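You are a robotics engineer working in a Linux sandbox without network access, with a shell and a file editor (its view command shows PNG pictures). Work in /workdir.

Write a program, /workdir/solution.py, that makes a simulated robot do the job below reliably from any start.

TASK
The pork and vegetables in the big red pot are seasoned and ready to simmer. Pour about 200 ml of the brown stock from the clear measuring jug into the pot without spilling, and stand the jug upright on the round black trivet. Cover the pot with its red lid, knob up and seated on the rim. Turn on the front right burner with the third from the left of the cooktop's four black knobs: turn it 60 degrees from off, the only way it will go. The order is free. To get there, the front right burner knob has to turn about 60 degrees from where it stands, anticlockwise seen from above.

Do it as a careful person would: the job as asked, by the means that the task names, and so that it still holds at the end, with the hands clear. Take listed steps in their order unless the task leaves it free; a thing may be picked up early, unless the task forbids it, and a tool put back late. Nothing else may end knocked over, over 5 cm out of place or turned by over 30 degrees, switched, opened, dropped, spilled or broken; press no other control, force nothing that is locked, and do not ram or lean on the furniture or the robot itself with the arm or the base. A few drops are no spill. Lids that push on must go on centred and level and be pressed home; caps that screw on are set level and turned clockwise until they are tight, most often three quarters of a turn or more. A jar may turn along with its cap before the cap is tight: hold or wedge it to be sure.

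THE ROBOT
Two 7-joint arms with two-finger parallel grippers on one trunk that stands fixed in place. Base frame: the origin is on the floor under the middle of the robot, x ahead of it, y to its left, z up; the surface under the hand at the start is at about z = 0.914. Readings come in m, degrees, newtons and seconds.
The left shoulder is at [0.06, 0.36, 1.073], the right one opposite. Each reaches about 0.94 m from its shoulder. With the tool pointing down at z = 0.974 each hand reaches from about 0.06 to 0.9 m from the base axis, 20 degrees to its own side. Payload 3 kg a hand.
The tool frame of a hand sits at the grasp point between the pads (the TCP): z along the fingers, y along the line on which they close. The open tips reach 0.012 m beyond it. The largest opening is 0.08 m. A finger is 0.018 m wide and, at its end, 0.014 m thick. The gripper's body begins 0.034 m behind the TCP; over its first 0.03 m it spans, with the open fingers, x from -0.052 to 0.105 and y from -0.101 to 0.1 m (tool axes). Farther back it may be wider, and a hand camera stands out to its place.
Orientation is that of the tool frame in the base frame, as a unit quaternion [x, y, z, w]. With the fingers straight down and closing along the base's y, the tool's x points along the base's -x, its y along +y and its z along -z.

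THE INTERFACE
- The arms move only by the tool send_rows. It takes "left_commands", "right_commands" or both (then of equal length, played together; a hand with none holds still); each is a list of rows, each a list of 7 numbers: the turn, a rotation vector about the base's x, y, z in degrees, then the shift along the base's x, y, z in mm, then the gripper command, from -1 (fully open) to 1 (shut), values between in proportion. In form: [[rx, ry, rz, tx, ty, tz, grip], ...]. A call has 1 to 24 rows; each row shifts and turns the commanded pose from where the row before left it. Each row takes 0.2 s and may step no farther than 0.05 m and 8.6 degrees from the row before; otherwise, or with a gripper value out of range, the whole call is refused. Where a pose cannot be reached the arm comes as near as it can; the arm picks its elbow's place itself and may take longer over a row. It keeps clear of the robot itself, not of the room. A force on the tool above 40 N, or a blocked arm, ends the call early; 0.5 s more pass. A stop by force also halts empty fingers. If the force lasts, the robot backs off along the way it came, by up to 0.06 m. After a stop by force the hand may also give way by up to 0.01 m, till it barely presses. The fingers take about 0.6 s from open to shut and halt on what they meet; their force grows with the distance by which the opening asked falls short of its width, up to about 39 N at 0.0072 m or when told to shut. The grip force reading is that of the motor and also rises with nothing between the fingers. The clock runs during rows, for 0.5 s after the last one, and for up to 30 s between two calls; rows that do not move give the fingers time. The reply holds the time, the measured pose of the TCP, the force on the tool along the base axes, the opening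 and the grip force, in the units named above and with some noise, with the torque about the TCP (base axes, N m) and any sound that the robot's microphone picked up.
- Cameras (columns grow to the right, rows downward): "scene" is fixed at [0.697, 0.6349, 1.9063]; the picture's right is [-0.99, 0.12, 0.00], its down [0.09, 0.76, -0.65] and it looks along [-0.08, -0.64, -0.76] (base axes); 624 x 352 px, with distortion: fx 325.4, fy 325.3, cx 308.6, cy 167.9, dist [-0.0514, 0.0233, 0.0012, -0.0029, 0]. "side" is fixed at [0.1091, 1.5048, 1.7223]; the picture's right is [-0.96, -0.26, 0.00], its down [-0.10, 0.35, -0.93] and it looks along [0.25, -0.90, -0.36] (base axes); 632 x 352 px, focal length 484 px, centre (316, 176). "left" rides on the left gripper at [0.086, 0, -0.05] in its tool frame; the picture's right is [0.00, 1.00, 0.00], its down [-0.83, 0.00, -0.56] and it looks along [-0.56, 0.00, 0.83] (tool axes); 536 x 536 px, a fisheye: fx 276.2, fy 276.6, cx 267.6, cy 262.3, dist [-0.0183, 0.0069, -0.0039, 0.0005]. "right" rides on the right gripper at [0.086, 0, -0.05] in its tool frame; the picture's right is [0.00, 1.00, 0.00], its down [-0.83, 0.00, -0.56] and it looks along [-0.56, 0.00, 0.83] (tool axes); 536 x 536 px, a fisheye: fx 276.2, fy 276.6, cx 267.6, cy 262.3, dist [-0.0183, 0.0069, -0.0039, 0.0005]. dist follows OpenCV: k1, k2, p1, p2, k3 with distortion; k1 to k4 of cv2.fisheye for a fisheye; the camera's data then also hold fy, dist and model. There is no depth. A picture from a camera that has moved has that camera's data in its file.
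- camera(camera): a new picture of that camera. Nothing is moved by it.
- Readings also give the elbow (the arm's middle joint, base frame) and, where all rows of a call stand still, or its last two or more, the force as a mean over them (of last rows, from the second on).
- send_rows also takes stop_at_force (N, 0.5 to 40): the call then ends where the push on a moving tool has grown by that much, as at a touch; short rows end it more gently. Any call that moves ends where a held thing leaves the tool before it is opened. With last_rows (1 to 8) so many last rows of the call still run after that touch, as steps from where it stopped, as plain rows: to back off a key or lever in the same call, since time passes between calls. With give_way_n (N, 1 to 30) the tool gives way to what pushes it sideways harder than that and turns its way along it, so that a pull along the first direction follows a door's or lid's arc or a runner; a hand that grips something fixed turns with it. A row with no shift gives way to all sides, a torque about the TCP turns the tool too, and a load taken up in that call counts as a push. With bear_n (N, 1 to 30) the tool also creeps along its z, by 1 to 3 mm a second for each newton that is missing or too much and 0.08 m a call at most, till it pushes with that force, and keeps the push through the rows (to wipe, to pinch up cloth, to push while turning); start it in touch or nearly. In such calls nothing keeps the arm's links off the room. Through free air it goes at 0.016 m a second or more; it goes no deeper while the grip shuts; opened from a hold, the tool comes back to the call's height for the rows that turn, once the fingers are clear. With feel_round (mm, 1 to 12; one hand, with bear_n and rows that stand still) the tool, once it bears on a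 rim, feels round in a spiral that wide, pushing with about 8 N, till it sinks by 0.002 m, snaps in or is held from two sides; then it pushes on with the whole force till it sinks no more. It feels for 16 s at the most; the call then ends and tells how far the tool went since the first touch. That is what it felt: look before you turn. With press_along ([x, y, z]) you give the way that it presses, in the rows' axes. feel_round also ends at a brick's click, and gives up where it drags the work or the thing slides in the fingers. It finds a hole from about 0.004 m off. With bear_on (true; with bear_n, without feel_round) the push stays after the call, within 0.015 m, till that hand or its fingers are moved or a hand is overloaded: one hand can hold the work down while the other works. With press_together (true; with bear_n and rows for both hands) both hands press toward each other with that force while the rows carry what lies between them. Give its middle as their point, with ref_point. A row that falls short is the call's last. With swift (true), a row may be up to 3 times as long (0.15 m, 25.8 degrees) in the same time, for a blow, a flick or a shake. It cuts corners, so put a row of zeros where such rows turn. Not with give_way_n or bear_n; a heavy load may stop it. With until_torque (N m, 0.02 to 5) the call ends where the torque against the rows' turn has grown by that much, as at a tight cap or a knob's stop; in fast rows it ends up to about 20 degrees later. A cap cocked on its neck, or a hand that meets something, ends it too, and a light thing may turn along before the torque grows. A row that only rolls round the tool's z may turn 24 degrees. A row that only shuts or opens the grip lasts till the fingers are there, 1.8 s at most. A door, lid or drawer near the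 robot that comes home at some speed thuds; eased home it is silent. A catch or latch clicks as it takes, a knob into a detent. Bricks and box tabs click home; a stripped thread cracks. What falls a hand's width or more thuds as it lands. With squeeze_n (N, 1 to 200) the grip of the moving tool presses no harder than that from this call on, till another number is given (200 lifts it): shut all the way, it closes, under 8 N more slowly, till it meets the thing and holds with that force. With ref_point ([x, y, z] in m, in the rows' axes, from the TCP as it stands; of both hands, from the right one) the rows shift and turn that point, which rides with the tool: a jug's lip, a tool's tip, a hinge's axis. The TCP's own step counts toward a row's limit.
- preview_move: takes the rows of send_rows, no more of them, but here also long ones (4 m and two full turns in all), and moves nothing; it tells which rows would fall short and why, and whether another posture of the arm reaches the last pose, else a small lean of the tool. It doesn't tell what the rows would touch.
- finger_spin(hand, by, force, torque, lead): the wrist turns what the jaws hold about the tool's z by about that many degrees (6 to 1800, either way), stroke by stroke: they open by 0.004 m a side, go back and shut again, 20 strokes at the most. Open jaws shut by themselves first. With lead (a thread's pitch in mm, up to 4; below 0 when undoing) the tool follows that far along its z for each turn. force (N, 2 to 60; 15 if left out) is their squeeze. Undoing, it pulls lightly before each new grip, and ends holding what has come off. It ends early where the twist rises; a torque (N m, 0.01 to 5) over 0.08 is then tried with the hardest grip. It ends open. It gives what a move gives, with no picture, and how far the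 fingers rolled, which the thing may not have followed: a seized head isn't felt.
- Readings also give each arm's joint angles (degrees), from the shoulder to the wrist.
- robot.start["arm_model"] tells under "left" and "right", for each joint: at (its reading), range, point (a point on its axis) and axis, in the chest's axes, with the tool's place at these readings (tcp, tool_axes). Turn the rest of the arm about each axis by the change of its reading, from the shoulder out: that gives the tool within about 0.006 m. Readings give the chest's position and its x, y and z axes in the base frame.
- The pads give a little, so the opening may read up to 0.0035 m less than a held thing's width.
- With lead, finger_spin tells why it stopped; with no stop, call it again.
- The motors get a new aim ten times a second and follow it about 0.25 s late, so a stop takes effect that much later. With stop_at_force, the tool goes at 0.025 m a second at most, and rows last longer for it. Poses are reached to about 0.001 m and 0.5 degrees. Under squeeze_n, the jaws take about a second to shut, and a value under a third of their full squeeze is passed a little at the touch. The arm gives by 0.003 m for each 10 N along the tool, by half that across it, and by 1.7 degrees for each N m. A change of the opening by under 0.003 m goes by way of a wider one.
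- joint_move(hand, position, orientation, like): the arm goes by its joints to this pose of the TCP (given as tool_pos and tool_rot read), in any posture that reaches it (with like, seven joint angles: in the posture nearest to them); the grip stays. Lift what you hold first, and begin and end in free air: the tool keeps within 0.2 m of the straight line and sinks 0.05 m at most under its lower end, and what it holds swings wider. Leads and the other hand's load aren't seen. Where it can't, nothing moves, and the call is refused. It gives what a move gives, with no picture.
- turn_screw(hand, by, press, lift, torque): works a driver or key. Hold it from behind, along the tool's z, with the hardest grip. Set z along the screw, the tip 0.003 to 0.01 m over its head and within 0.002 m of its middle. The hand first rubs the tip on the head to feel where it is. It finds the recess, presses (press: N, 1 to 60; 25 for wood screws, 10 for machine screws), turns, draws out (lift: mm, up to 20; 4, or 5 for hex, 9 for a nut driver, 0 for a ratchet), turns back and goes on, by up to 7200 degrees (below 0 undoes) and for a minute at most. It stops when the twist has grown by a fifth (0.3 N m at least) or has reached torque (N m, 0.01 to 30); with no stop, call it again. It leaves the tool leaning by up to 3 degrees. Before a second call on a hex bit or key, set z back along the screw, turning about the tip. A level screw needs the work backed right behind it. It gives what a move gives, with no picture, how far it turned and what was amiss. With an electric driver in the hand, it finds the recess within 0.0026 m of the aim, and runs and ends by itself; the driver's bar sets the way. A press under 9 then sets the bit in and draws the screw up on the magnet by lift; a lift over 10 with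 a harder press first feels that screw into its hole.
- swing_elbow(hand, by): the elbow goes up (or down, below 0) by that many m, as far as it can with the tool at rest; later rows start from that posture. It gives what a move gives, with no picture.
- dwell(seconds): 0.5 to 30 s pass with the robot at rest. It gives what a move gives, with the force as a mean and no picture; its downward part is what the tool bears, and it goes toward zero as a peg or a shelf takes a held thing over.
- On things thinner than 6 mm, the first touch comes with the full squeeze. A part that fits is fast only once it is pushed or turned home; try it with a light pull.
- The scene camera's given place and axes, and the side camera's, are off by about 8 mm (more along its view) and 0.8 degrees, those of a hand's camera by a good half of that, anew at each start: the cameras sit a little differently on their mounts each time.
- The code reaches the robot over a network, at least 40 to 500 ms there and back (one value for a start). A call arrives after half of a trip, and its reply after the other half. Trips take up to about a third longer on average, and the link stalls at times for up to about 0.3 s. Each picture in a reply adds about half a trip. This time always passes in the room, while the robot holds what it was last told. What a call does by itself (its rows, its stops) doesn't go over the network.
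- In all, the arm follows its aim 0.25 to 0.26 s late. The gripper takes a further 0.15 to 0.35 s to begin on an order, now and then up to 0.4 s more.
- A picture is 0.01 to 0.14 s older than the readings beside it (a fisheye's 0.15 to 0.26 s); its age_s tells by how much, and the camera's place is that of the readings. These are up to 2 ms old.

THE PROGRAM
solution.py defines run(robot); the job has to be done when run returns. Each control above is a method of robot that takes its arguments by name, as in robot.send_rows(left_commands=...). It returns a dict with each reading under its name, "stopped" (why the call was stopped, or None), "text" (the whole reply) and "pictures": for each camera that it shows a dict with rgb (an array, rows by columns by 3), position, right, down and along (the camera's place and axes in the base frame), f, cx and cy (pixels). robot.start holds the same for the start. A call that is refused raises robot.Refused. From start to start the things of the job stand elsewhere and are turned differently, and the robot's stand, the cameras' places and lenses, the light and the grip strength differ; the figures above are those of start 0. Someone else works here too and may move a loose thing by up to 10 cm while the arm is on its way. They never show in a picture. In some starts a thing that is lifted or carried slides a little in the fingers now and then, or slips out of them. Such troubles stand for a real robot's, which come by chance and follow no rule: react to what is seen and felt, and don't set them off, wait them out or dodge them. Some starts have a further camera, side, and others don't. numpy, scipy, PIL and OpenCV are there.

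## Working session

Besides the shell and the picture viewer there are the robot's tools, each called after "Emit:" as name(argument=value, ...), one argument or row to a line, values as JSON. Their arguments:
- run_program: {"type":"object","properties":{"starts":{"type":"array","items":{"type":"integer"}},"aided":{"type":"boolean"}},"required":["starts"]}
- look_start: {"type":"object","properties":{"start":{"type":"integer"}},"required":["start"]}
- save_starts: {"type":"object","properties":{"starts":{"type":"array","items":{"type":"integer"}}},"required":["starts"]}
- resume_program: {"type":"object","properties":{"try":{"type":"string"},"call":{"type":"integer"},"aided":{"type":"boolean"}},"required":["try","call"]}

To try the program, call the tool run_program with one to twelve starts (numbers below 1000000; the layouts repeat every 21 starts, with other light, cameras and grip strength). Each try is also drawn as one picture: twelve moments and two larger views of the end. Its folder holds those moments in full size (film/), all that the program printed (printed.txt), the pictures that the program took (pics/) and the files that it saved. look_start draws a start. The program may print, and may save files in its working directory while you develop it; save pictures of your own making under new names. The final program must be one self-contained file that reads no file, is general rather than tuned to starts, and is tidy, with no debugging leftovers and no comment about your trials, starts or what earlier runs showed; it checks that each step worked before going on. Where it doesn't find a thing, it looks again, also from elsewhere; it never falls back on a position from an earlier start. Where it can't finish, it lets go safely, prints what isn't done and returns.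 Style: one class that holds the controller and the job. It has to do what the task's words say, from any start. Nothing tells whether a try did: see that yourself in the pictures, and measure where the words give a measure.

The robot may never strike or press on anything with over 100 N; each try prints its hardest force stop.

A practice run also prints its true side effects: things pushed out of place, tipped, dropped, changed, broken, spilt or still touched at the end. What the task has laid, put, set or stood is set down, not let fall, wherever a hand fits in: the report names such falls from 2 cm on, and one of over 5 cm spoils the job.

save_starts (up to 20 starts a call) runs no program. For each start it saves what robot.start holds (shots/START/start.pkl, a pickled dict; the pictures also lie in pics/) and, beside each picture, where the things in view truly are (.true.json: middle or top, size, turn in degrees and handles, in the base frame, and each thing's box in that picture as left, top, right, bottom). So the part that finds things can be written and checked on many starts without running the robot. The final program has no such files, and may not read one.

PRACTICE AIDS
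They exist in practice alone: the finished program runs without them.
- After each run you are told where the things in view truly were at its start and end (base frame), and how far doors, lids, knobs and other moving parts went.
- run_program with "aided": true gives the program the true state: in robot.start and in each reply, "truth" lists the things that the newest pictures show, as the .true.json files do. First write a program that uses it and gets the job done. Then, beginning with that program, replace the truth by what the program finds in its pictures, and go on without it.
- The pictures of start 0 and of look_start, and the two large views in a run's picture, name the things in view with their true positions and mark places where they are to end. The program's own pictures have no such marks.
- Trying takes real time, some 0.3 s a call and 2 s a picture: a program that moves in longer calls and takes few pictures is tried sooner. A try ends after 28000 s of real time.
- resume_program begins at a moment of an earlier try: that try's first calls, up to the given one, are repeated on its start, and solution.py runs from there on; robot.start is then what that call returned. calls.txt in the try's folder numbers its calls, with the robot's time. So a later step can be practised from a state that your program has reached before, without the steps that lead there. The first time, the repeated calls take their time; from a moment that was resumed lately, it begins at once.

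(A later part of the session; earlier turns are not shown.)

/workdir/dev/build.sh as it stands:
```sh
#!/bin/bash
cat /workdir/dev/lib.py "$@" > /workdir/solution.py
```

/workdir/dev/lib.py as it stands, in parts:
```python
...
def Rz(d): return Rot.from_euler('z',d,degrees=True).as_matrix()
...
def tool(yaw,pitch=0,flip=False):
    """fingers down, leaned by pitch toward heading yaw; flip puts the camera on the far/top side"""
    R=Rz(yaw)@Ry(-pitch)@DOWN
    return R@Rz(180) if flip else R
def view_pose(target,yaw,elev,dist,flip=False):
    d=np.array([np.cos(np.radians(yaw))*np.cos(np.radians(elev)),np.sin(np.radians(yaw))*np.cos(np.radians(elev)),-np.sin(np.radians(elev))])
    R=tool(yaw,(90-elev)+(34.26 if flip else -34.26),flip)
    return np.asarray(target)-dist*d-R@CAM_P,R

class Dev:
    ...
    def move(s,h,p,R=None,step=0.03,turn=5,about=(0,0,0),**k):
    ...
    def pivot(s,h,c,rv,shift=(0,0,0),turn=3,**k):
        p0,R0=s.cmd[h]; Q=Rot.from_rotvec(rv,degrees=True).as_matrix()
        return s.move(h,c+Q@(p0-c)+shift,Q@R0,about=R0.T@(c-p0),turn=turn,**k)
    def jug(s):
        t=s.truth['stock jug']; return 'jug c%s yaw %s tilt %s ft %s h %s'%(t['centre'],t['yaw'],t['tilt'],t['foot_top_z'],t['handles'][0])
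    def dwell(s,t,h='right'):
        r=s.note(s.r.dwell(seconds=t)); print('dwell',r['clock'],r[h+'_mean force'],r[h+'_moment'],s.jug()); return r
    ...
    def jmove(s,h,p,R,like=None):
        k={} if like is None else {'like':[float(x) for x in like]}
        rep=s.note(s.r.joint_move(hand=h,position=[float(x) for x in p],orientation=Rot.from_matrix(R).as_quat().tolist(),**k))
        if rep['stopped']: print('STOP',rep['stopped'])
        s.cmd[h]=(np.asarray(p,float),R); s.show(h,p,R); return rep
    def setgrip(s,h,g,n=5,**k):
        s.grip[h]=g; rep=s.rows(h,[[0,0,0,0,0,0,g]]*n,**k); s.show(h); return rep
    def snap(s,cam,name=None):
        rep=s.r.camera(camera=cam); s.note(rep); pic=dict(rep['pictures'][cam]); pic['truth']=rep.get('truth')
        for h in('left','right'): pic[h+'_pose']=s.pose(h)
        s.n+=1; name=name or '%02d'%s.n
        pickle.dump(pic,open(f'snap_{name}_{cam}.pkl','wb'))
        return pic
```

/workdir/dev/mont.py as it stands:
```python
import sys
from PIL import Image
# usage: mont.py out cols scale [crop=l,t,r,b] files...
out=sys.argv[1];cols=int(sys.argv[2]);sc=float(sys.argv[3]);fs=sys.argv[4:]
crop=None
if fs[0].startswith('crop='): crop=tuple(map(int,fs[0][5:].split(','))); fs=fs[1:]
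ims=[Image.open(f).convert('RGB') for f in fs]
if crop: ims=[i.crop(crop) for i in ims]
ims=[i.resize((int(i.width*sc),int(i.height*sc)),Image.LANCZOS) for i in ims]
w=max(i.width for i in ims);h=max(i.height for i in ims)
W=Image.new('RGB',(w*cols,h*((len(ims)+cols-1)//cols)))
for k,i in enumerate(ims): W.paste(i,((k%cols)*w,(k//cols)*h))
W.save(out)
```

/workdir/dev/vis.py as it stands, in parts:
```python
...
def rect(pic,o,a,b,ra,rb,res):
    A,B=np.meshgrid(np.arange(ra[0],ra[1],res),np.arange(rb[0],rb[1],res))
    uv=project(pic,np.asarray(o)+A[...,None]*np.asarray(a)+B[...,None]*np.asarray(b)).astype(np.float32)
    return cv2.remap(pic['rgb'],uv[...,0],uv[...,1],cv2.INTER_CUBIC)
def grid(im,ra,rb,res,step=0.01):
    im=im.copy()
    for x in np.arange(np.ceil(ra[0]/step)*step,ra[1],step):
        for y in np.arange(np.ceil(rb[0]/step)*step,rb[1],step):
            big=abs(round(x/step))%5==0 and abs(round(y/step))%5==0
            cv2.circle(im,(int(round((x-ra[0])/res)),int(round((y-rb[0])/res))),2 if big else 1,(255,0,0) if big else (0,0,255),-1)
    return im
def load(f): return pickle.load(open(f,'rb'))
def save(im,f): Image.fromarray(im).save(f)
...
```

Emit:
run_program(
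  starts=[0],
  aided=true,
)

```text
start 0: the program ran to its end; ended at 224 s after 60 calls; force stops 0; side effects: none; picture: runs/006_start0/film.png
truly, at the start (base frame, m): stock jug middle [0.557, -0.123, 0.986], turned 163.0 degrees; cast iron pot middle [0.9, -0.4, 0.999], turned -98.0 degrees; trivet middle [0.524, 0.237, 0.923], turned 30.0 degrees; pot lid middle [0.54, -0.371, 0.948], turned -90.0 degrees; red pot rim top [0.9, -0.4, 1.054], turned -90.0 degrees; front right burner knob middle [0.719, -0.278, 0.925], turned to 0.0 degrees (shut 0.0, open 150.0)
truly, at the end (base frame, m): stock jug middle [0.547, -0.112, 0.986], turned 159.0 degrees; cast iron pot middle [0.9, -0.4, 0.999], turned -98.0 degrees; trivet middle [0.524, 0.237, 0.923], turned 30.0 degrees; pot lid middle [0.54, -0.371, 0.948], turned -90.0 degrees; red pot rim top [0.9, -0.4, 1.054], turned -90.0 degrees; front right burner knob middle [0.719, -0.278, 0.925], turned to 0.0 degrees (shut 0.0, open 150.0); oven mode dial middle [0.367, -0.03, 0.812], turned to 0.0 degrees (shut 0.0, open 270.0); front left burner knob middle [0.719, 0.007, 0.925], turned to 0.0 degrees (shut 0.0, open 150.0); rear left burner knob middle [0.719, 0.107, 0.925], turned to 0.0 degrees (shut 0.0, open 150.0); oven temperature dial middle [0.367, -0.37, 0.812], turned to 0.0 degrees (shut 0.0, open 260.0); saucepan lid middle [0.865, -0.014, 1.059], turned 45.0 degrees; wooden spatula middle [0.839, -0.202, 0.923], turned 3.0 degrees; rear right burner knob middle [0.719, -0.378, 0.925], turned to 0.0 degrees (shut 0.0, open 150.0); coarse salt cap middle [0.735, 0.24, 0.989], turned -78.0 degrees; coarse salt jar middle [0.735, 0.24, 0.954], turned -78.0 degrees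; burner grate middle [0.865, -0.014, 0.929], turned -90.0 degrees
truly, parts that move: front right burner knob turns from 0 (shut) to 150 (open) degrees: 0 at the start, 0 to 0 on the way, 0 at the end; oven mode dial turns from 0 (shut) to 270 (open) degrees: 0 at the start, 0 to 0 on the way, 0 at the end; front left burner knob turns from 0 (shut) to 150 (open) degrees: 0 at the start, 0 to 0 on the way, 0 at the end; rear left burner knob turns from 0 (shut) to 150 (open) degrees: 0 at the start, 0 to 0 on the way, 0 at the end; oven temperature dial turns from 0 (shut) to 260 (open) degrees: 0 at the start, 0 to 0 on the way, 0 at the end; rear right burner knob turns from 0 (shut) to 150 (open) degrees: 0 at the start, 0 to 0 on the way, 0 at the end
9 [0.02, 0.03, -6.08] [0.07, 0.23, 0.02] jug c[0.591, -0.128, 1.058] yaw 159.0 tilt 29 ft [0.953, 1.164] h [0.529, -0.104, 1.104]
t162.5 r [ 0.5559 -0.1152  1.0896] err [ 0.3 -0.7 -0.2] 0.2 F [-0.4, 0.9, -6.9] M [0.08, 0.23, -0.03] w 0.022 q [  0 -10  34 136 -78  42 -65]
jug c[0.592, -0.129, 1.008] yaw 159.0 tilt 29 ft [0.903, 1.113] h [0.529, -0.105, 1.053]
t165.2 r [ 0.4798 -0.0863  1.041 ] err [-0.6 -0.6  2. ] 0.8 F [1.0, -0.9, -1.4] M [-0.1, -0.23, -0.03] w 0.022 q [   6    1   50  146 -102   84  -33]
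jug c[0.547, -0.112, 0.987] yaw 159.0 tilt 1 ft [0.914, 1.061] h [0.472, -0.083, 0.996]
t167.3 r [ 0.4799 -0.0865  1.0402]  F [0.6, 0.2, 0.3] M [0.0, -0.04, 0.04] w 0.0478 q [   6    1   50  146 -102   83  -33]
=== grasp 0.078 0.13 0 30
t171.7 r [ 0.4879 -0.0896  1.0454] err [ 0.2 -0.4  1.4] 0.3 F [0.3, 0.1, -0.3] M [-0.02, 0.02, 0.01] w 0.0478 q [   6    0   48  145 -103   82  -33]
t174.0 r [ 0.4879 -0.0895  1.0454]  F [-0.7, 1.0, 0.2] M [-0.02, 0.01, -0.01] w 0.0217 q [   6    0   48  145 -103   82  -33]
jug c[0.547, -0.112, 0.986] yaw 159.0 tilt 0 ft [0.914, 1.059] h [0.472, -0.084, 0.994]
t177.2 r [ 0.5627 -0.1194  1.0899] err [-1.3 -0.9  0.8] 0.2 F [-0.7, -0.4, -1.8] M [-0.07, 0.23, -0.08] w 0.0217 q [ -3  -9  36 136 -78  41 -66]
jug c[0.588, -0.129, 1.008] yaw 159.0 tilt 29 ft [0.902, 1.113] h [0.525, -0.105, 1.053]
t180.3 r [ 0.5635 -0.1194  1.1399] err [-0.5 -0.9  0.8] 0.2 F [0.9, 0.9, -5.8] M [0.05, 0.12, -0.01] w 0.0217 q [ -2 -14  34 134 -70  40 -75]
dwell 182.0 [-0.02, -0.28, -6.01] [0.07, 0.16, -0.01] jug c[0.586, -0.128, 1.056] yaw 159.0 tilt 31 ft [0.95, 1.163] h [0.525, -0.105, 1.104]
dwell 192.7 [-0.07, -0.07, -6.01] [0.09, 0.14, 0.01] jug c[0.586, -0.128, 1.056] yaw 159.0 tilt 31 ft [0.95, 1.163] h [0.525, -0.105, 1.104]
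dwell 213.4 [-0.03, 0.03, -6.11] [0.03, 0.14, 0.0] jug c[0.586, -0.128, 1.056] yaw 159.0 tilt 31 ft [0.95, 1.163] h [0.525, -0.105, 1.104]
t217.0 r [ 0.5645 -0.1181  1.0913] err [0.5 0.4 2.2] 0.4 F [0.9, -0.4, -2.1] M [0.04, -0.15, 0.03] w 0.0217 q [ -3  -9  36 135 -79  41 -65]
jug c[0.588, -0.127, 1.008] yaw 159.0 tilt 30 ft [0.902, 1.115] h [0.526, -0.104, 1.055]
t220.0 r [ 0.4877 -0.0898  1.046 ] err [-0.  -0.6  2. ] 0.6 F [-1.6, 0.0, 0.6] M [-0.02, -0.1, -0.05] w 0.0217 q [   3    1   51  145 -103   82  -33]
jug c[0.547, -0.112, 0.987] yaw 159.0 tilt 0 ft [0.914, 1.059] h [0.472, -0.084, 0.994]
t222.9 r [ 0.488  -0.09    1.0464]  F [0.2, -0.7, 0.8] M [0.02, -0.03, 0.0] w 0.0481 q [   3    0   51  145 -103   82  -33]
```

```bash
cd /workdir; head -n -16 $(ls -d runs/* | tail -1)/printed.txt | cut -c1-150
```

```text
t4.7 l [0.3013 0.6009 1.3504] err [1.3 0.9 0.4] 0.0 F [-0.4, -0.2, 0.0] M [0.04, 0.01, 0.02] w 0.0799 q [ 33 -52 -36 105 -31 117  -7]
=== grasp 0.076 0.13 -10 0
t7.4 r [ 0.4505 -0.199   1.2517] err [0.5 1.  1.7] 0.0 F [0.6, 0.0, -0.6] M [-0.03, 0.01, 0.01] w 0.0802 q [ -2 -26  18 117   8  88  15]
t10.9 r [ 0.4501 -0.0899  1.1238] err [-0.3  0.5 -0.2] 0.2 F [0.1, -1.2, -0.4] M [0.0, 0.0, -0.01] w 0.0802 q [   7  -18   50  151 -101   77  -36]
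t13.0 r [ 0.4502 -0.0901  1.1239]  F [0.4, 0.0, -0.5] M [0.0, -0.01, 0.0] w 0.0481 q [   7  -18   50  151 -101   77  -36]
t16.4 r [ 0.4986 -0.1056  1.0436] err [ 0.4 -0.6 -0.4] 0.3 F [-0.1, 0.2, 0.3] M [0.01, 0.0, 0.0] w 0.0481 q [   1    5   51  148 -115   93  -28]
t19.0 r [ 0.4985 -0.1055  1.0437]  F [-0.2, 0.3, -0.9] M [0.03, 0.02, 0.06] w 0.022 q [   1    5   51  148 -115   93  -28]
jug c[0.557, -0.123, 0.986] yaw 163.0 tilt 0 ft [0.914, 1.059] h [0.48, -0.1, 0.994]
t22.2 r [ 0.4978 -0.1048  1.0939] err [-0.4  0.2 -0.1] 0.3 F [-0.3, -0.2, -5.5] M [0.11, 0.38, -0.03] w 0.022 q [   1   -7   50  148 -111   81  -31]
dwell 23.9 [-0.12, 0.19, -5.82] [0.12, 0.41, -0.04] jug c[0.553, -0.121, 1.033] yaw 163.0 tilt 3 ft [0.955, 1.111] h [0.476, -0.098, 1.045]
dwell 34.6 [-0.04, -0.05, -6.03] [0.1, 0.37, 0.02] jug c[0.549, -0.12, 1.03] yaw 163.0 tilt 7 ft [0.947, 1.112] h [0.473, -0.098, 1.046]
dwell 55.3 [0.0, -0.01, -5.99] [0.11, 0.28, -0.04] jug c[0.545, -0.119, 1.026] yaw 163.0 tilt 10 ft [0.939, 1.113] h [0.47, -0.096, 1.048]
t59.3 r [ 0.4972 -0.1031  1.0485] err [-1.   1.9  4.5] 1.9 F [-3.3, 0.9, 3.7] M [-0.12, -0.26, -0.03] w 0.0222 q [   2    6   50  148 -116   95  -27]
jug c[0.553, -0.12, 0.989] yaw 163.0 tilt 2 ft [0.913, 1.064] h [0.476, -0.097, 0.999]
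t62.4 r [ 0.4978 -0.1038  1.0472]  F [0.5, 0.1, 0.0] M [-0.01, 0.02, 0.03] w 0.0478 q [   2    6   50  148 -116   94  -27]
=== grasp 0.08 0.128 -10 0
t66.7 r [ 0.4915 -0.0905  1.0421] err [-0.4  0.   0.1] 0.2 F [0.2, 0.2, -0.1] M [0.03, -0.03, 0.0] w 0.0478 q [   5   10   50  145 -110   99  -30]
t69.2 r [ 0.4914 -0.0908  1.0421]  F [0.2, 1.6, 1.1] M [-0.02, 0.01, 0.02] w 0.0218 q [   5   10   50  145 -110   98  -30]
jug c[0.553, -0.114, 0.986] yaw 159.0 tilt 0 ft [0.914, 1.059] h [0.478, -0.086, 0.994]
t72.5 r [ 0.4918 -0.0911  1.0921] err [-0.1 -0.6  0.1] 0.1 F [1.1, 0.4, -7.0] M [0.13, 0.35, 0.02] w 0.0218 q [   4   -2   50  145 -106   89  -34]
dwell 74.2 [0.27, -0.09, -6.19] [0.12, 0.31, -0.01] jug c[0.538, -0.109, 1.021] yaw 159.0 tilt 15 ft [0.929, 1.113] h [0.467, -0.081, 1.049]
dwell 84.9 [0.02, 0.03, -6.03] [0.14, 0.29, -0.03] jug c[0.537, -0.109, 1.021] yaw 159.0 tilt 15 ft [0.929, 1.113] h [0.467, -0.081, 1.049]
dwell 105.6 [-0.02, 0.08, -5.97] [0.12, 0.32, -0.02] jug c[0.537, -0.109, 1.021] yaw 159.0 tilt 15 ft [0.928, 1.113] h [0.467, -0.081, 1.049]
t109.6 r [ 0.4902 -0.0898  1.0461] err [-1.7  0.7  4.1] 1.4 F [-3.3, 2.1, 4.4] M [-0.05, -0.27, 0.03] w 0.0218 q [   6   10   50  145 -111  100  -30]
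jug c[0.551, -0.113, 0.989] yaw 159.0 tilt 2 ft [0.913, 1.064] h [0.476, -0.084, 0.999]
t112.2 r [ 0.4902 -0.0899  1.046 ]  F [0.0, -1.3, 0.7] M [0.03, -0.01, -0.03] w 0.0478 q [   6   10   50  145 -111  100  -30]
=== grasp 0.088 0.125 0 30
t116.9 r [ 0.4812 -0.0853  1.0391] err [0.8 0.4 0.1] 0.3 F [0.0, 0.2, -0.1] M [-0.01, 0.03, 0.0] w 0.0478 q [   5    2   50  145 -102   83  -33]
t119.4 r [ 0.4816 -0.0854  1.0393]  F [-1.0, -1.2, 0.6] M [0.05, 0.02, -0.02] w 0.022 q [   5    2   50  145 -102   83  -33]
jug c[0.55, -0.111, 0.986] yaw 159.0 tilt 0 ft [0.914, 1.059] h [0.475, -0.083, 0.994]
t122.7 r [ 0.5552 -0.1155  1.09  ] err [-0.4 -1.   0.2] 0.2 F [-1.0, 0.2, -6.9] M [0.07, 0.22, -0.03] w 0.022 q [ -1 -10  34 136 -78  42 -65]
jug c[0.591, -0.129, 1.009] yaw 159.0 tilt 29 ft [0.904, 1.114] h [0.529, -0.105, 1.054]
t125.8 r [ 0.5554 -0.1146  1.1401] err [-0.2 -0.1  0.3] 0.2 F [0.3, -0.1, -5.1] M [0.07, 0.23, -0.02] w 0.022 q [  1 -15  32 134 -70  41 -74]
dwell 127.5 [0.04, 0.02, -6.01] [0.11, 0.24, -0.03] jug c[0.592, -0.128, 1.059] yaw 159.0 tilt 29 ft [0.953, 1.164] h [0.529, -0.104, 1.103]
dwell 138.2 [-0.02, 0.04, -5.96] [0.08, 0.22, -0.01] jug c[0.592, -0.128, 1.058] yaw 159.0 tilt 29 ft [0.953, 1.164] h [0.529, -0.104, 1.103]
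dwell 158.9 [0.02, 0.03, -6.08] [0.07, 0.23, 0.02] jug c[0.591, -0.128, 1.058] yaw 159.0 tilt 29 ft [0.953, 1.164] h [0.529, -0.104, 1.104]
t162.5 r [ 0.5559 -0.1152  1.0896] err [ 0.3 -0.7 -0.2] 0.2 F [-0.4, 0.9, -6.9] M [0.08, 0.23, -0.03] w 0.022 q [  0 -10  34 136 -78  42 -65]
jug c[0.592, -0.129, 1.008] yaw 159.0 tilt 29 ft [0.903, 1.113] h [0.529, -0.105, 1.053]
t165.2 r [ 0.4798 -0.0863  1.041 ] err [-0.6 -0.6  2. ] 0.8 F [1.0, -0.9, -1.4] M [-0.1, -0.23, -0.03] w 0.022 q [   6    1   50  146 -102   84  -33]
jug c[0.547, -0.112, 0.987] yaw 159.0 tilt 1 ft [0.914, 1.061] h [0.472, -0.083, 0.996]
```

```bash
cd /workdir/dev; cat > e5.py <<'E'

def run(robot):
    d=Dev(robot); h='right'
    d.move('left',[0.3,0.6,1.35])
    t=d.truth['stock jug']; yaw=t['yaw']; hv=Rz(yaw)[:,0]; side=Rz(yaw+180)[:,1]
    pot=np.array(d.truth['red pot rim']['top']); triv=np.array(d.truth['trivet']['centre']); lid=np.array(d.truth['pot lid']['handles'][0])
    ax=np.array(t['centre'])-0.0145*hv; ax[2]=0.914
    R=tool(yaw+180,90,True); g=ax+0.086*hv+[0,0,0.127]
    d.move(h,[0.45,-0.2,1.25])
    d.jmove(h,g+0.05*hv+[0,0,0.08],R,like=[20,-10,20,150,-100,50,-35]); d.setgrip(h,-0.2)
    d.move(h,g+0.05*hv,R,quiet=True); d.snap(h)
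    d.move(h,g,R,step=0.01,still=2)
    d.setgrip(h,1,6); d.snap(h)
    d.pivot(h,ax-0.047*hv,side*33)
    d.move(h,d.cmd[h][0]+[0,0,0.19],step=0.015)
    lipT=R.T@(ax-0.072*hv+[0,0,0.145]-g)
    def at(lip,head,tilt):
        Q=tool(head,90-tilt,True); return lip-Q@lipT,Q
    L=pot+[-0.045,0,0.07]
    d.move(h,*at(L+[-0.1,0,0.07],-5,40),step=0.015,turn=2.5); d.snap(h)
    d.move(h,*at(L,-5,48),step=0.015,turn=2); d.snap(h); d.snap('side')
    w0=d.dwell(10)[h+'_mean force'][2]
    for tilt in np.arange(50,80,1.5):
        d.move(h,*at(L-[0,0,0.0012*(tilt-50)],-5,tilt),turn=0.5,quiet=True)
        print('tilt',tilt)
        d.dwell(2); r=d.dwell(5)
        if tilt in(59,62): d.snap(h); d.snap('side')
        if r[h+'_mean force'][2]-w0>1.95: break
    print(r['text'])
    d.move(h,*at(L+[0,0,0.02],-5,45),step=0.01,turn=2); d.dwell(10)
    d.move(h,*at(L+[-0.12,0,0.08],-5,25),step=0.015,turn=2)
    top=np.r_[triv[:2],0.932]; head=22
    edge=top+0.047*Rz(head)[:,0]
    edgeT=R.T@(ax-0.047*hv-g)
    Q=tool(head,90-20,True)
    d.move(h,edge-Q@edgeT+[-0.03,-0.2,0.16],Q,step=0.015,turn=2); d.snap(h)
    d.move(h,edge-Q@edgeT+[0,0,0.06],Q,step=0.015,turn=2); d.snap(h); d.dwell(2)
    d.move(h,edge-Q@edgeT,Q,step=0.005)
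    d.pivot(h,edge,-20*Rz(head)[:,1]); print(d.jug())
    d.setgrip(h,-0.2); d.move(h,d.cmd[h][0]-0.06*Rz(head)[:,0]); d.snap(h); print(d.jug())
    d.move(h,d.cmd[h][0]+[0,0,0.15])
    d.move(h,[0.45,-0.15,1.2],tool(0,45,True))
    d.move(h,*view_pose(lid,-50,12,0.2,True)) if 0 else None
    d.move(h,*view_pose(lid,-60,50,0.2,True)); d.snap(h)
    d.move(h,*view_pose(lid,-60,35,0.18,True)); d.snap(h)
E
./build.sh e5.py
```

```text
(no output)
```

Emit:
run_program(
  starts=[0],
  aided=true,
)

```text
start 0: the program ran to its end; ended at 197 s after 71 calls; force stops 0; side effects: none; picture: runs/007_start0/film.png
truly, at the start (base frame, m): stock jug middle [0.557, -0.123, 0.986], turned 163.0 degrees; cast iron pot middle [0.9, -0.4, 0.999], turned -98.0 degrees; trivet middle [0.524, 0.237, 0.923], turned 30.0 degrees; pot lid middle [0.54, -0.371, 0.948], turned -90.0 degrees; red pot rim top [0.9, -0.4, 1.054], turned -90.0 degrees; front right burner knob middle [0.719, -0.278, 0.925], turned to 0.0 degrees (shut 0.0, open 150.0)
truly, at the end (base frame, m): stock jug middle [0.511, 0.231, 1.004], turned -158.0 degrees; cast iron pot middle [0.9, -0.4, 0.999], turned -98.0 degrees; trivet middle [0.524, 0.237, 0.923], turned 30.0 degrees; pot lid middle [0.54, -0.371, 0.948], turned -90.0 degrees; red pot rim top [0.9, -0.4, 1.054], turned -90.0 degrees; front right burner knob middle [0.719, -0.278, 0.925], turned to 0.0 degrees (shut 0.0, open 150.0); oven temperature dial middle [0.367, -0.37, 0.812], turned to 0.0 degrees (shut 0.0, open 260.0); rear right burner knob middle [0.719, -0.378, 0.925], turned to 0.0 degrees (shut 0.0, open 150.0); oven mode dial middle [0.367, -0.03, 0.812], turned to 0.0 degrees (shut 0.0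, open 270.0); smoked pork chunk middle [0.812, -0.436, 0.965], turned -90.0 degrees; wooden spatula middle [0.839, -0.202, 0.923], turned 3.0 degrees; front left burner knob middle [0.719, 0.007, 0.925], turned to 0.0 degrees (shut 0.0, open 150.0); burner grate middle [0.865, -0.38, 0.929], turned -90.0 degrees; burner cap middle [0.865, -0.38, 0.925], turned -90.0 degrees; burner head middle [0.865, -0.38, 0.916], turned -90.0 degrees
truly, parts that move: front right burner knob turns from 0 (shut) to 150 (open) degrees: 0 at the start, 0 to 0 on the way, 0 at the end; oven mode dial turns from 0 (shut) to 270 (open) degrees: 0 at the start, 0 to 0 on the way, 0 at the end; front left burner knob turns from 0 (shut) to 150 (open) degrees: 0 at the start, 0 to 0 on the way, 0 at the end; rear left burner knob turns from 0 (shut) to 150 (open) degrees: 0 at the start, 0 to 0 on the way, 0 at the end; oven temperature dial turns from 0 (shut) to 260 (open) degrees: 0 at the start, 0 to 0 on the way, 0 at the end; rear right burner knob turns from 0 (shut) to 150 (open) degrees: 0 at the start, 0 to 0 on the way, 0 at the end; pepper mill crank turns from 0 (shut) to 360 (open) degrees: 0 at the start, 0 to 0 on the way, 0 at the end; top drawer slides from 0 (shut) to 475 (open) mm: 0 at the start, 0 to 0 on the way, 0 at the end
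an force: [-0.03, 0.1, -3.9]
right_moment: [-0.01, -0.06, 0.0]
right_gripper_width: 0.0219
right_grasp_force: 38.9
right_joint angles: [26.6, 14.1, -33.4, 86.5, 9.2, 55.2, -182.9]
right_elbow: [0.2113, -0.3344, 1.3647]
chest position: [-0.0001, -0.0001, 1.073]
chest axes: [[1.0, 0.0, -0.0001], [0.0, 1.0, 0.0001], [0.0001, -0.0001, 1.0]]
t147.4 r [ 0.7312 -0.3895  1.2426] err [ 0.2 -0.3 -0.4] 0.2 F [-0.1, 0.5, -3.8] M [0.0, 0.09, 0.0] w 0.0219 q [  31   -2  -33  113   -7   24 -172]
dwell 158.1 [-0.07, 0.02, -3.97] [-0.03, -0.01, 0.02] jug c[0.745, -0.391, 1.154] yaw 175.0 tilt 44 ft [1.042, 1.267] h [0.692, -0.386, 1.215]
t161.2 r [ 0.5853 -0.3858  1.254 ] err [ 0.5  1.1 -0.5] 0.3 F [0.3, 0.7, -3.9] M [-0.01, 0.19, -0.02] w 0.0219 q [  -1  -26  -10  144  -51   -4 -135]
t168.6 r [0.4621 0.0244 1.2561] err [ 0.1  0.3 -0.7] 0.2 F [0.5, -0.5, -3.2] M [-0.03, 0.18, 0.0] w 0.0219 q [ -10  -33   43  138  -52   -3 -105]
t172.9 r [0.4932 0.2243 1.1559] err [ 1.2  0.2 -0.9] 0.2 F [0.8, 0.2, -4.2] M [-0.06, 0.19, 0.01] w 0.0219 q [-58 -42  97 110 -43   1 -92]
dwell 175.9 [-0.14, 0.16, -3.85] [-0.07, 0.2, 0.02] jug c[0.538, 0.242, 1.081] yaw -158.0 tilt 20 ft [0.983, 1.179] h [0.47, 0.215, 1.115]
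t179.2 r [0.4917 0.224  1.0965] err [-0.3 -0.1 -0.3] 0.3 F [0.1, 0.8, -3.3] M [-0.03, 0.13, -0.01] w 0.0219 q [-60 -52  97 113 -41  -6 -84]
t182.3 r [0.4453 0.2044 1.0588] err [ 1.  -0.4 -0.2] 0.2 F [0.4, -0.2, -0.6] M [0.01, 0.16, -0.04] w 0.0219 q [ -51  -49  103  115 -114   26  -10]
jug c[0.511, 0.231, 1.005] yaw -158.0 tilt 0 ft [0.932, 1.077] h [0.437, 0.201, 1.012]
t184.4 r [0.4448 0.205  1.0578]  F [0.0, -0.1, -0.3] M [0.02, -0.02, 0.0] w 0.048 q [ -51  -49  103  115 -114   26  -10]
t185.8 r [0.3895 0.1822 1.0581] err [ 0.9 -0.1 -0.9] 0.3 F [-1.1, 0.2, 0.2] M [0.0, 0.02, 0.01] w 0.048 q [ -38  -47   97  125 -110   29  -13]
jug c[0.511, 0.231, 1.004] yaw -158.0 tilt 0 ft [0.932, 1.077] h [0.437, 0.201, 1.012]
t187.8 r [0.3888 0.1824 1.2103] err [0.2 0.1 1.3] 0.3 F [-1.4, 0.5, 0.2] M [0.01, 0.02, 0.05] w 0.048 q [ -26  -40   77  121 -102   20  -36]
t190.9 r [ 0.4495 -0.1502  1.2   ] err [-0.5 -0.2  0. ] 0.4 F [0.4, -0.1, -0.5] M [0.0, -0.02, -0.01] w 0.048 q [  28  -40    4  150  -35   35 -125]
t194.4 r [ 0.489  -0.2805  1.0338] err [ 0.9  0.6 -0.1] 0.3 F [0.2, -0.3, -0.5] M [0.01, 0.0, 0.01] w 0.048 q [-19 -11  53 147 -71  74 -42]
t196.3 r [ 0.4921 -0.2855  0.9929] err [ 1.4  0.1 -0.7] 0.1 F [-0.6, -0.8, 0.6] M [0.03, -0.01, 0.02] w 0.048 q [-19  14  58 145 -88 104 -27]
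```

```bash
cd /workdir; grep -v -E '^(left|right|chest|clock)' $(ls -d runs/* | tail -1)/printed.txt | cut -c1-140 | sed -e 's/jug c.*yaw/yaw/' -e 's/ ft .*//'; ls $(ls -d runs/* | tail -1)/pics | grep png
```

```text
t4.7 l [0.3014 0.6009 1.3506] err [1.4 0.9 0.6] 0.0 F [-0.4, -0.1, 0.0] M [0.03, 0.01, 0.02] w 0.0799 q [ 32 -52 -36 105 -31 117  -7]
t7.4 r [ 0.4502 -0.1986  1.2511] err [0.2 1.4 1.1] 0.1 F [0.7, 0.0, -0.6] M [-0.03, 0.02, 0.01] w 0.0802 q [ -2 -26  19 117   8  88  15]
t10.7 r [ 0.4407 -0.0873  1.1211] err [-0.1  0.2  0.1] 0.3 F [0.2, -1.2, -0.1] M [0.01, 0.02, -0.02] w 0.0802 q [ 20 -20  37 151 -95  69 -43
t12.9 r [ 0.441  -0.0876  1.1211]  F [0.4, 0.0, -0.5] M [0.0, -0.01, 0.0] w 0.0481 q [ 20 -20  37 151 -95  69 -43]
t16.6 r [ 0.4891 -0.1023  1.0408] err [ 0.5 -0.2 -0.2] 0.2 F [-0.7, 1.2, 0.1] M [-0.01, 0.02, -0.01] w 0.0481 q [  14   -3   37  149 -108   
t19.1 r [ 0.489  -0.1023  1.0408]  F [0.1, -0.1, -0.4] M [0.01, -0.04, -0.01] w 0.0221 q [  14   -3   37  149 -108   77  -31]
t22.6 r [ 0.5755 -0.1288  1.0935] err [ 0.2 -0.2  0.6] 0.3 F [0.9, -0.1, -5.8] M [0.06, 0.17, 0.05] w 0.0219 q [  8  -9  21 135 -79  36 -71]
t25.9 r [ 0.5752 -0.1289  1.2823] err [-0.1 -0.3 -0.6] 0.3 F [0.5, -0.2, -6.5] M [0.06, 0.18, -0.01] w 0.0219 q [  13  -19   16  123  -52   
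t30.2 r [ 0.6224 -0.3888  1.281 ] err [-0.5 -0.4 -0.8] 0.4 F [0.8, -0.6, -6.7] M [0.0, 0.09, 0.01] w 0.0219 q [  23  -24  -24  130  -28   23
t33.1 r [ 0.7373 -0.3904  1.2287] err [ 0.9 -0.8 -0.7] 0.3 F [0.4, -0.3, -6.3] M [0.02, 0.02, 0.05] w 0.0219 q [  32    1  -35  111   -3   2
dwell 44.5 [0.01, 0.0, -6.12] [0.02, 0.04, -0.01] yaw 175.0 tilt 47
tilt 50.0
dwell 48.9 [0.08, -0.02, -5.97] [-0.02, -0.01, 0.0] yaw 175.0 tilt 49
dwell 54.6 [-0.04, -0.13, -6.02] [-0.01, 0.05, -0.01] yaw 175.0 tilt 49
tilt 51.5
dwell 58.8 [-0.11, 0.14, -5.95] [0.02, -0.01, 0.01] yaw 175.0 tilt 50
dwell 64.5 [0.05, -0.14, -5.97] [0.03, 0.03, 0.0] yaw 175.0 tilt 50
tilt 53.0
dwell 68.6 [0.06, -0.02, -5.94] [-0.02, -0.04, -0.01] yaw 175.0 tilt 52
dwell 74.3 [0.02, -0.06, -6.02] [0.03, 0.02, -0.02] yaw 175.0 tilt 52
tilt 54.5
dwell 78.5 [-0.08, -0.14, -5.94] [-0.05, 0.01, 0.03] yaw 175.0 tilt 53
dwell 84.2 [0.0, 0.18, -5.96] [0.04, -0.01, 0.01] yaw 175.0 tilt 53
tilt 56.0
dwell 88.3 [-0.09, -0.17, -5.74] [-0.03, -0.05, 0.0] yaw 175.0 tilt 55
dwell 94.0 [0.01, 0.13, -5.69] [-0.02, 0.01, 0.01] yaw 175.0 tilt 55
tilt 57.5
dwell 98.2 [-0.03, -0.1, -5.33] [-0.01, -0.03, -0.03] yaw 176.0 tilt 56
dwell 103.9 [0.01, -0.09, -5.26] [-0.01, -0.03, 0.01] yaw 176.0 tilt 56
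tilt 59.0
dwell 108.0 [-0.12, -0.03, -5.13] [0.02, -0.03, -0.01] yaw 175.0 tilt 58
dwell 113.7 [0.05, 0.08, -4.9] [0.02, -0.09, -0.02] yaw 175.0 tilt 58
tilt 60.5
dwell 118.3 [-0.06, 0.05, -4.73] [-0.02, -0.08, 0.01] yaw 175.0 tilt 59
dwell 124.0 [0.02, -0.11, -4.51] [0.01, -0.05, -0.02] yaw 175.0 tilt 59
tilt 62.0
dwell 128.3 [0.14, -0.09, -4.43] [-0.01, -0.05, 0.0] yaw 175.0 tilt 61
dwell 134.0 [-0.03, 0.03, -4.33] [-0.04, -0.05, -0.03] yaw 175.0 tilt 61
tilt 63.5
dwell 138.9 [-0.04, -0.12, -4.18] [0.01, -0.1, 0.0] yaw 175.0 tilt 62
dwell 144.6 [-0.03, 0.1, -3.9] [-0.01, -0.06, 0.0] yaw 175.0 tilt 62
t147.4 r [ 0.7312 -0.3895  1.2426] err [ 0.2 -0.3 -0.4] 0.2 F [-0.1, 0.5, -3.8] M [0.0, 0.09, 0.0] w 0.0219 q [  31   -2  -33  113   -7   24
dwell 158.1 [-0.07, 0.02, -3.97] [-0.03, -0.01, 0.02] yaw 175.0 tilt 44
t161.2 r [ 0.5853 -0.3858  1.254 ] err [ 0.5  1.1 -0.5] 0.3 F [0.3, 0.7, -3.9] M [-0.01, 0.19, -0.02] w 0.0219 q [  -1  -26  -10  144  -51  
t168.6 r [0.4621 0.0244 1.2561] err [ 0.1  0.3 -0.7] 0.2 F [0.5, -0.5, -3.2] M [-0.03, 0.18, 0.0] w 0.0219 q [ -10  -33   43  138  -52   -3 
t172.9 r [0.4932 0.2243 1.1559] err [ 1.2  0.2 -0.9] 0.2 F [0.8, 0.2, -4.2] M [-0.06, 0.19, 0.01] w 0.0219 q [-58 -42  97 110 -43   1 -92]
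dwell 175.9 [-0.14, 0.16, -3.85] [-0.07, 0.2, 0.02] yaw -158.0 tilt 20
t179.2 r [0.4917 0.224  1.0965] err [-0.3 -0.1 -0.3] 0.3 F [0.1, 0.8, -3.3] M [-0.03, 0.13, -0.01] w 0.0219 q [-60 -52  97 113 -41  -6 -84]
t182.3 r [0.4453 0.2044 1.0588] err [ 1.  -0.4 -0.2] 0.2 F [0.4, -0.2, -0.6] M [0.01, 0.16, -0.04] w 0.0219 q [ -51  -49  103  115 -114   26
yaw -158.0 tilt 0
t184.4 r [0.4448 0.205  1.0578]  F [0.0, -0.1, -0.3] M [0.02, -0.02, 0.0] w 0.048 q [ -51  -49  103  115 -114   26  -10]
t185.8 r [0.3895 0.1822 1.0581] err [ 0.9 -0.1 -0.9] 0.3 F [-1.1, 0.2, 0.2] M [0.0, 0.02, 0.01] w 0.048 q [ -38  -47   97  125 -110   29  -1
yaw -158.0 tilt 0
t187.8 r [0.3888 0.1824 1.2103] err [0.2 0.1 1.3] 0.3 F [-1.4, 0.5, 0.2] M [0.01, 0.02, 0.05] w 0.048 q [ -26  -40   77  121 -102   20  -36]
t190.9 r [ 0.4495 -0.1502  1.2   ] err [-0.5 -0.2  0. ] 0.4 F [0.4, -0.1, -0.5] M [0.0, -0.02, -0.01] w 0.048 q [  28  -40    4  150  -35   
t194.4 r [ 0.489  -0.2805  1.0338] err [ 0.9  0.6 -0.1] 0.3 F [0.2, -0.3, -0.5] M [0.01, 0.0, 0.01] w 0.048 q [-19 -11  53 147 -71  74 -42]
t196.3 r [ 0.4921 -0.2855  0.9929] err [ 1.4  0.1 -0.7] 0.1 F [-0.6, -0.8, 0.6] M [0.03, -0.01, 0.02] w 0.048 q [-19  14  58 145 -88 104 -27
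000_left.png
000_right.png
000_scene.png
000_side.png
008_right.png
012_right.png
017_right.png
020_right.png
021_side.png
052_right.png
053_side.png
062_right.png
063_side.png
075_right.png
077_right.png
085_right.png
089_right.png
092_right.png
```

```bash
cd /workdir; R=runs/007_start0/pics; python3 dev/mont.py v/m.png 3 1 $R/{008,012,020,052,075,077,085,089,092}_right.png
```

```text
(no output)
```

View /workdir/v/m.png

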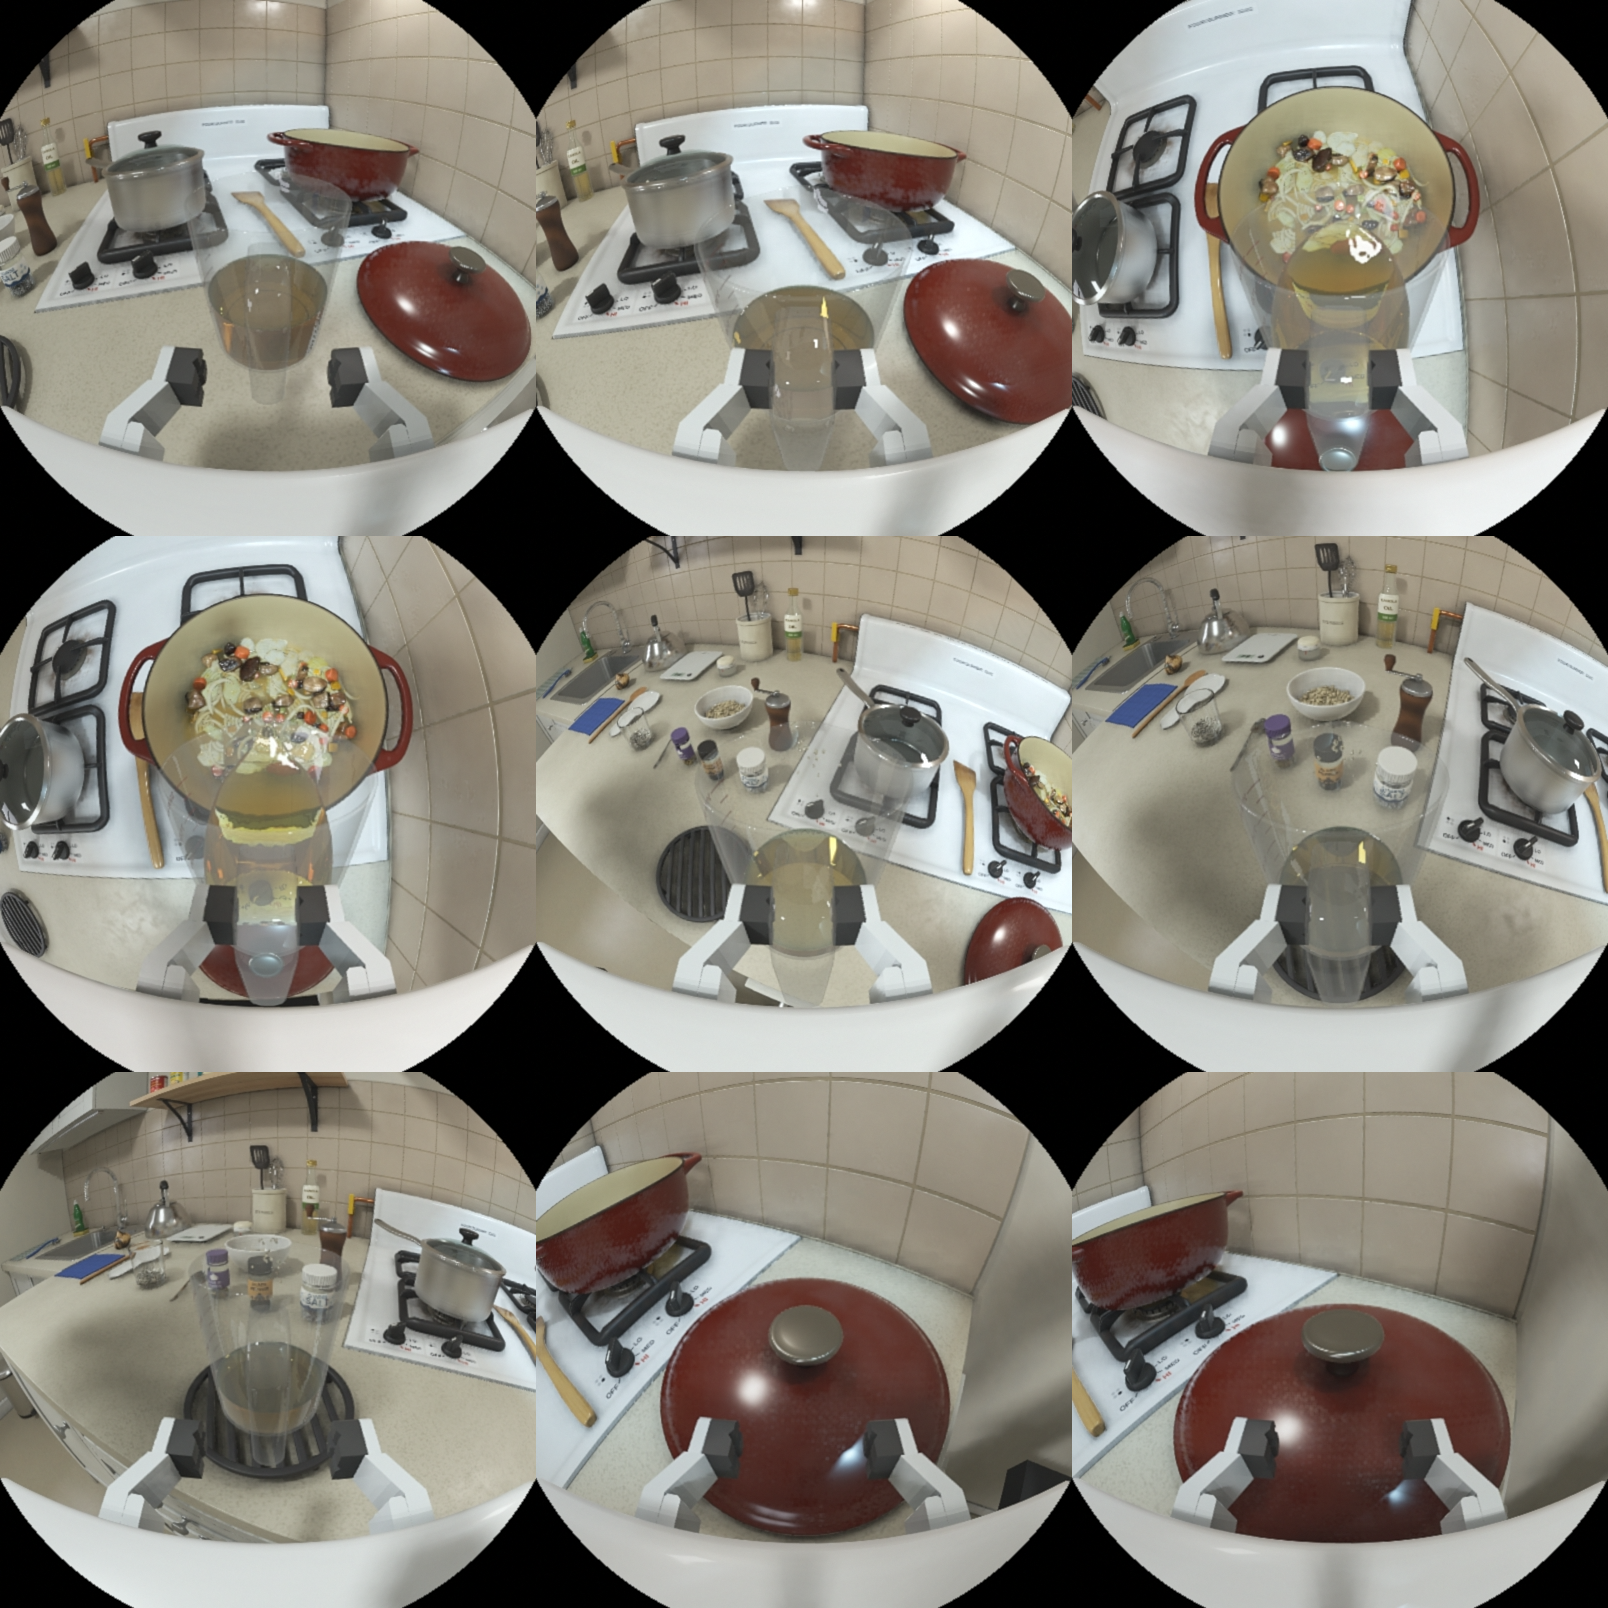

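View /workdir/runs/007_start0/pics/063_side.png

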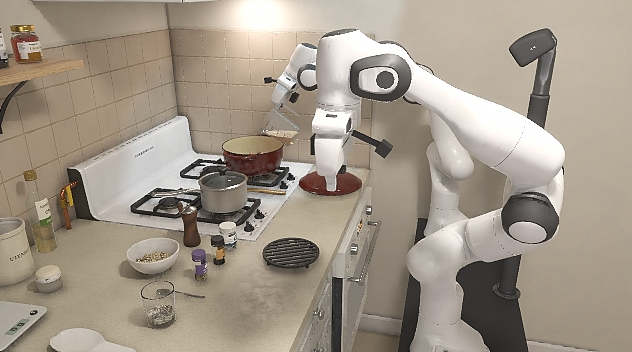

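```bash
cd /workdir/dev; python3 - <<'E'
from vis import *
import glob
fs=sorted(glob.glob('../runs/007_start0/snap_*right.pkl')); print(fs)
ims=[]
for f in [fs[0],fs[1],fs[-2],fs[-1],'../runs/003_start0/snap_05_right.pkl','../runs/003_start0/snap_06_right.pkl']:
    p=load(f); ims.append(rect(p,[0.85,-0.38,0.916],[0,-1,0],[-1,0,0],(-0.14,0.14),(-0.1,0.14),0.0006))
a=np.vstack([np.hstack(ims[:3]),np.hstack(ims[3:])])
ims=[]
for f in fs[-2:]:
    p=load(f); ra,rb=(-0.14,0.14),(-0.08,0.01)
    ims.append(grid(rect(p,[0.54,-0.371,0.914],[np.cos(np.radians(-150)),np.sin(np.radians(-150)),0],[0,0,-1],(-0.07,0.07),(-0.09,0.0),0.0002),(-0.07,0.07),(-0.09,0.0),0.0002))
b=np.hstack(ims); w=min(a.shape[1],b.shape[1])
save(np.vstack([a[:,:w],b[:,:w]]),'../v/m.png')
E
```

```text
['../runs/007_start0/snap_01_right.pkl', '../runs/007_start0/snap_02_right.pkl', '../runs/007_start0/snap_03_right.pkl', '../runs/007_start0/snap_04_right.pkl', '../runs/007_start0/snap_06_right.pkl', '../runs/007_start0/snap_08_right.pkl', '../runs/007_start0/snap_10_right.pkl', '../runs/007_start0/snap_11_right.pkl', '../runs/007_start0/snap_12_right.pkl', '../runs/007_start0/snap_13_right.pkl', '../runs/007_start0/snap_14_right.pkl']
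```

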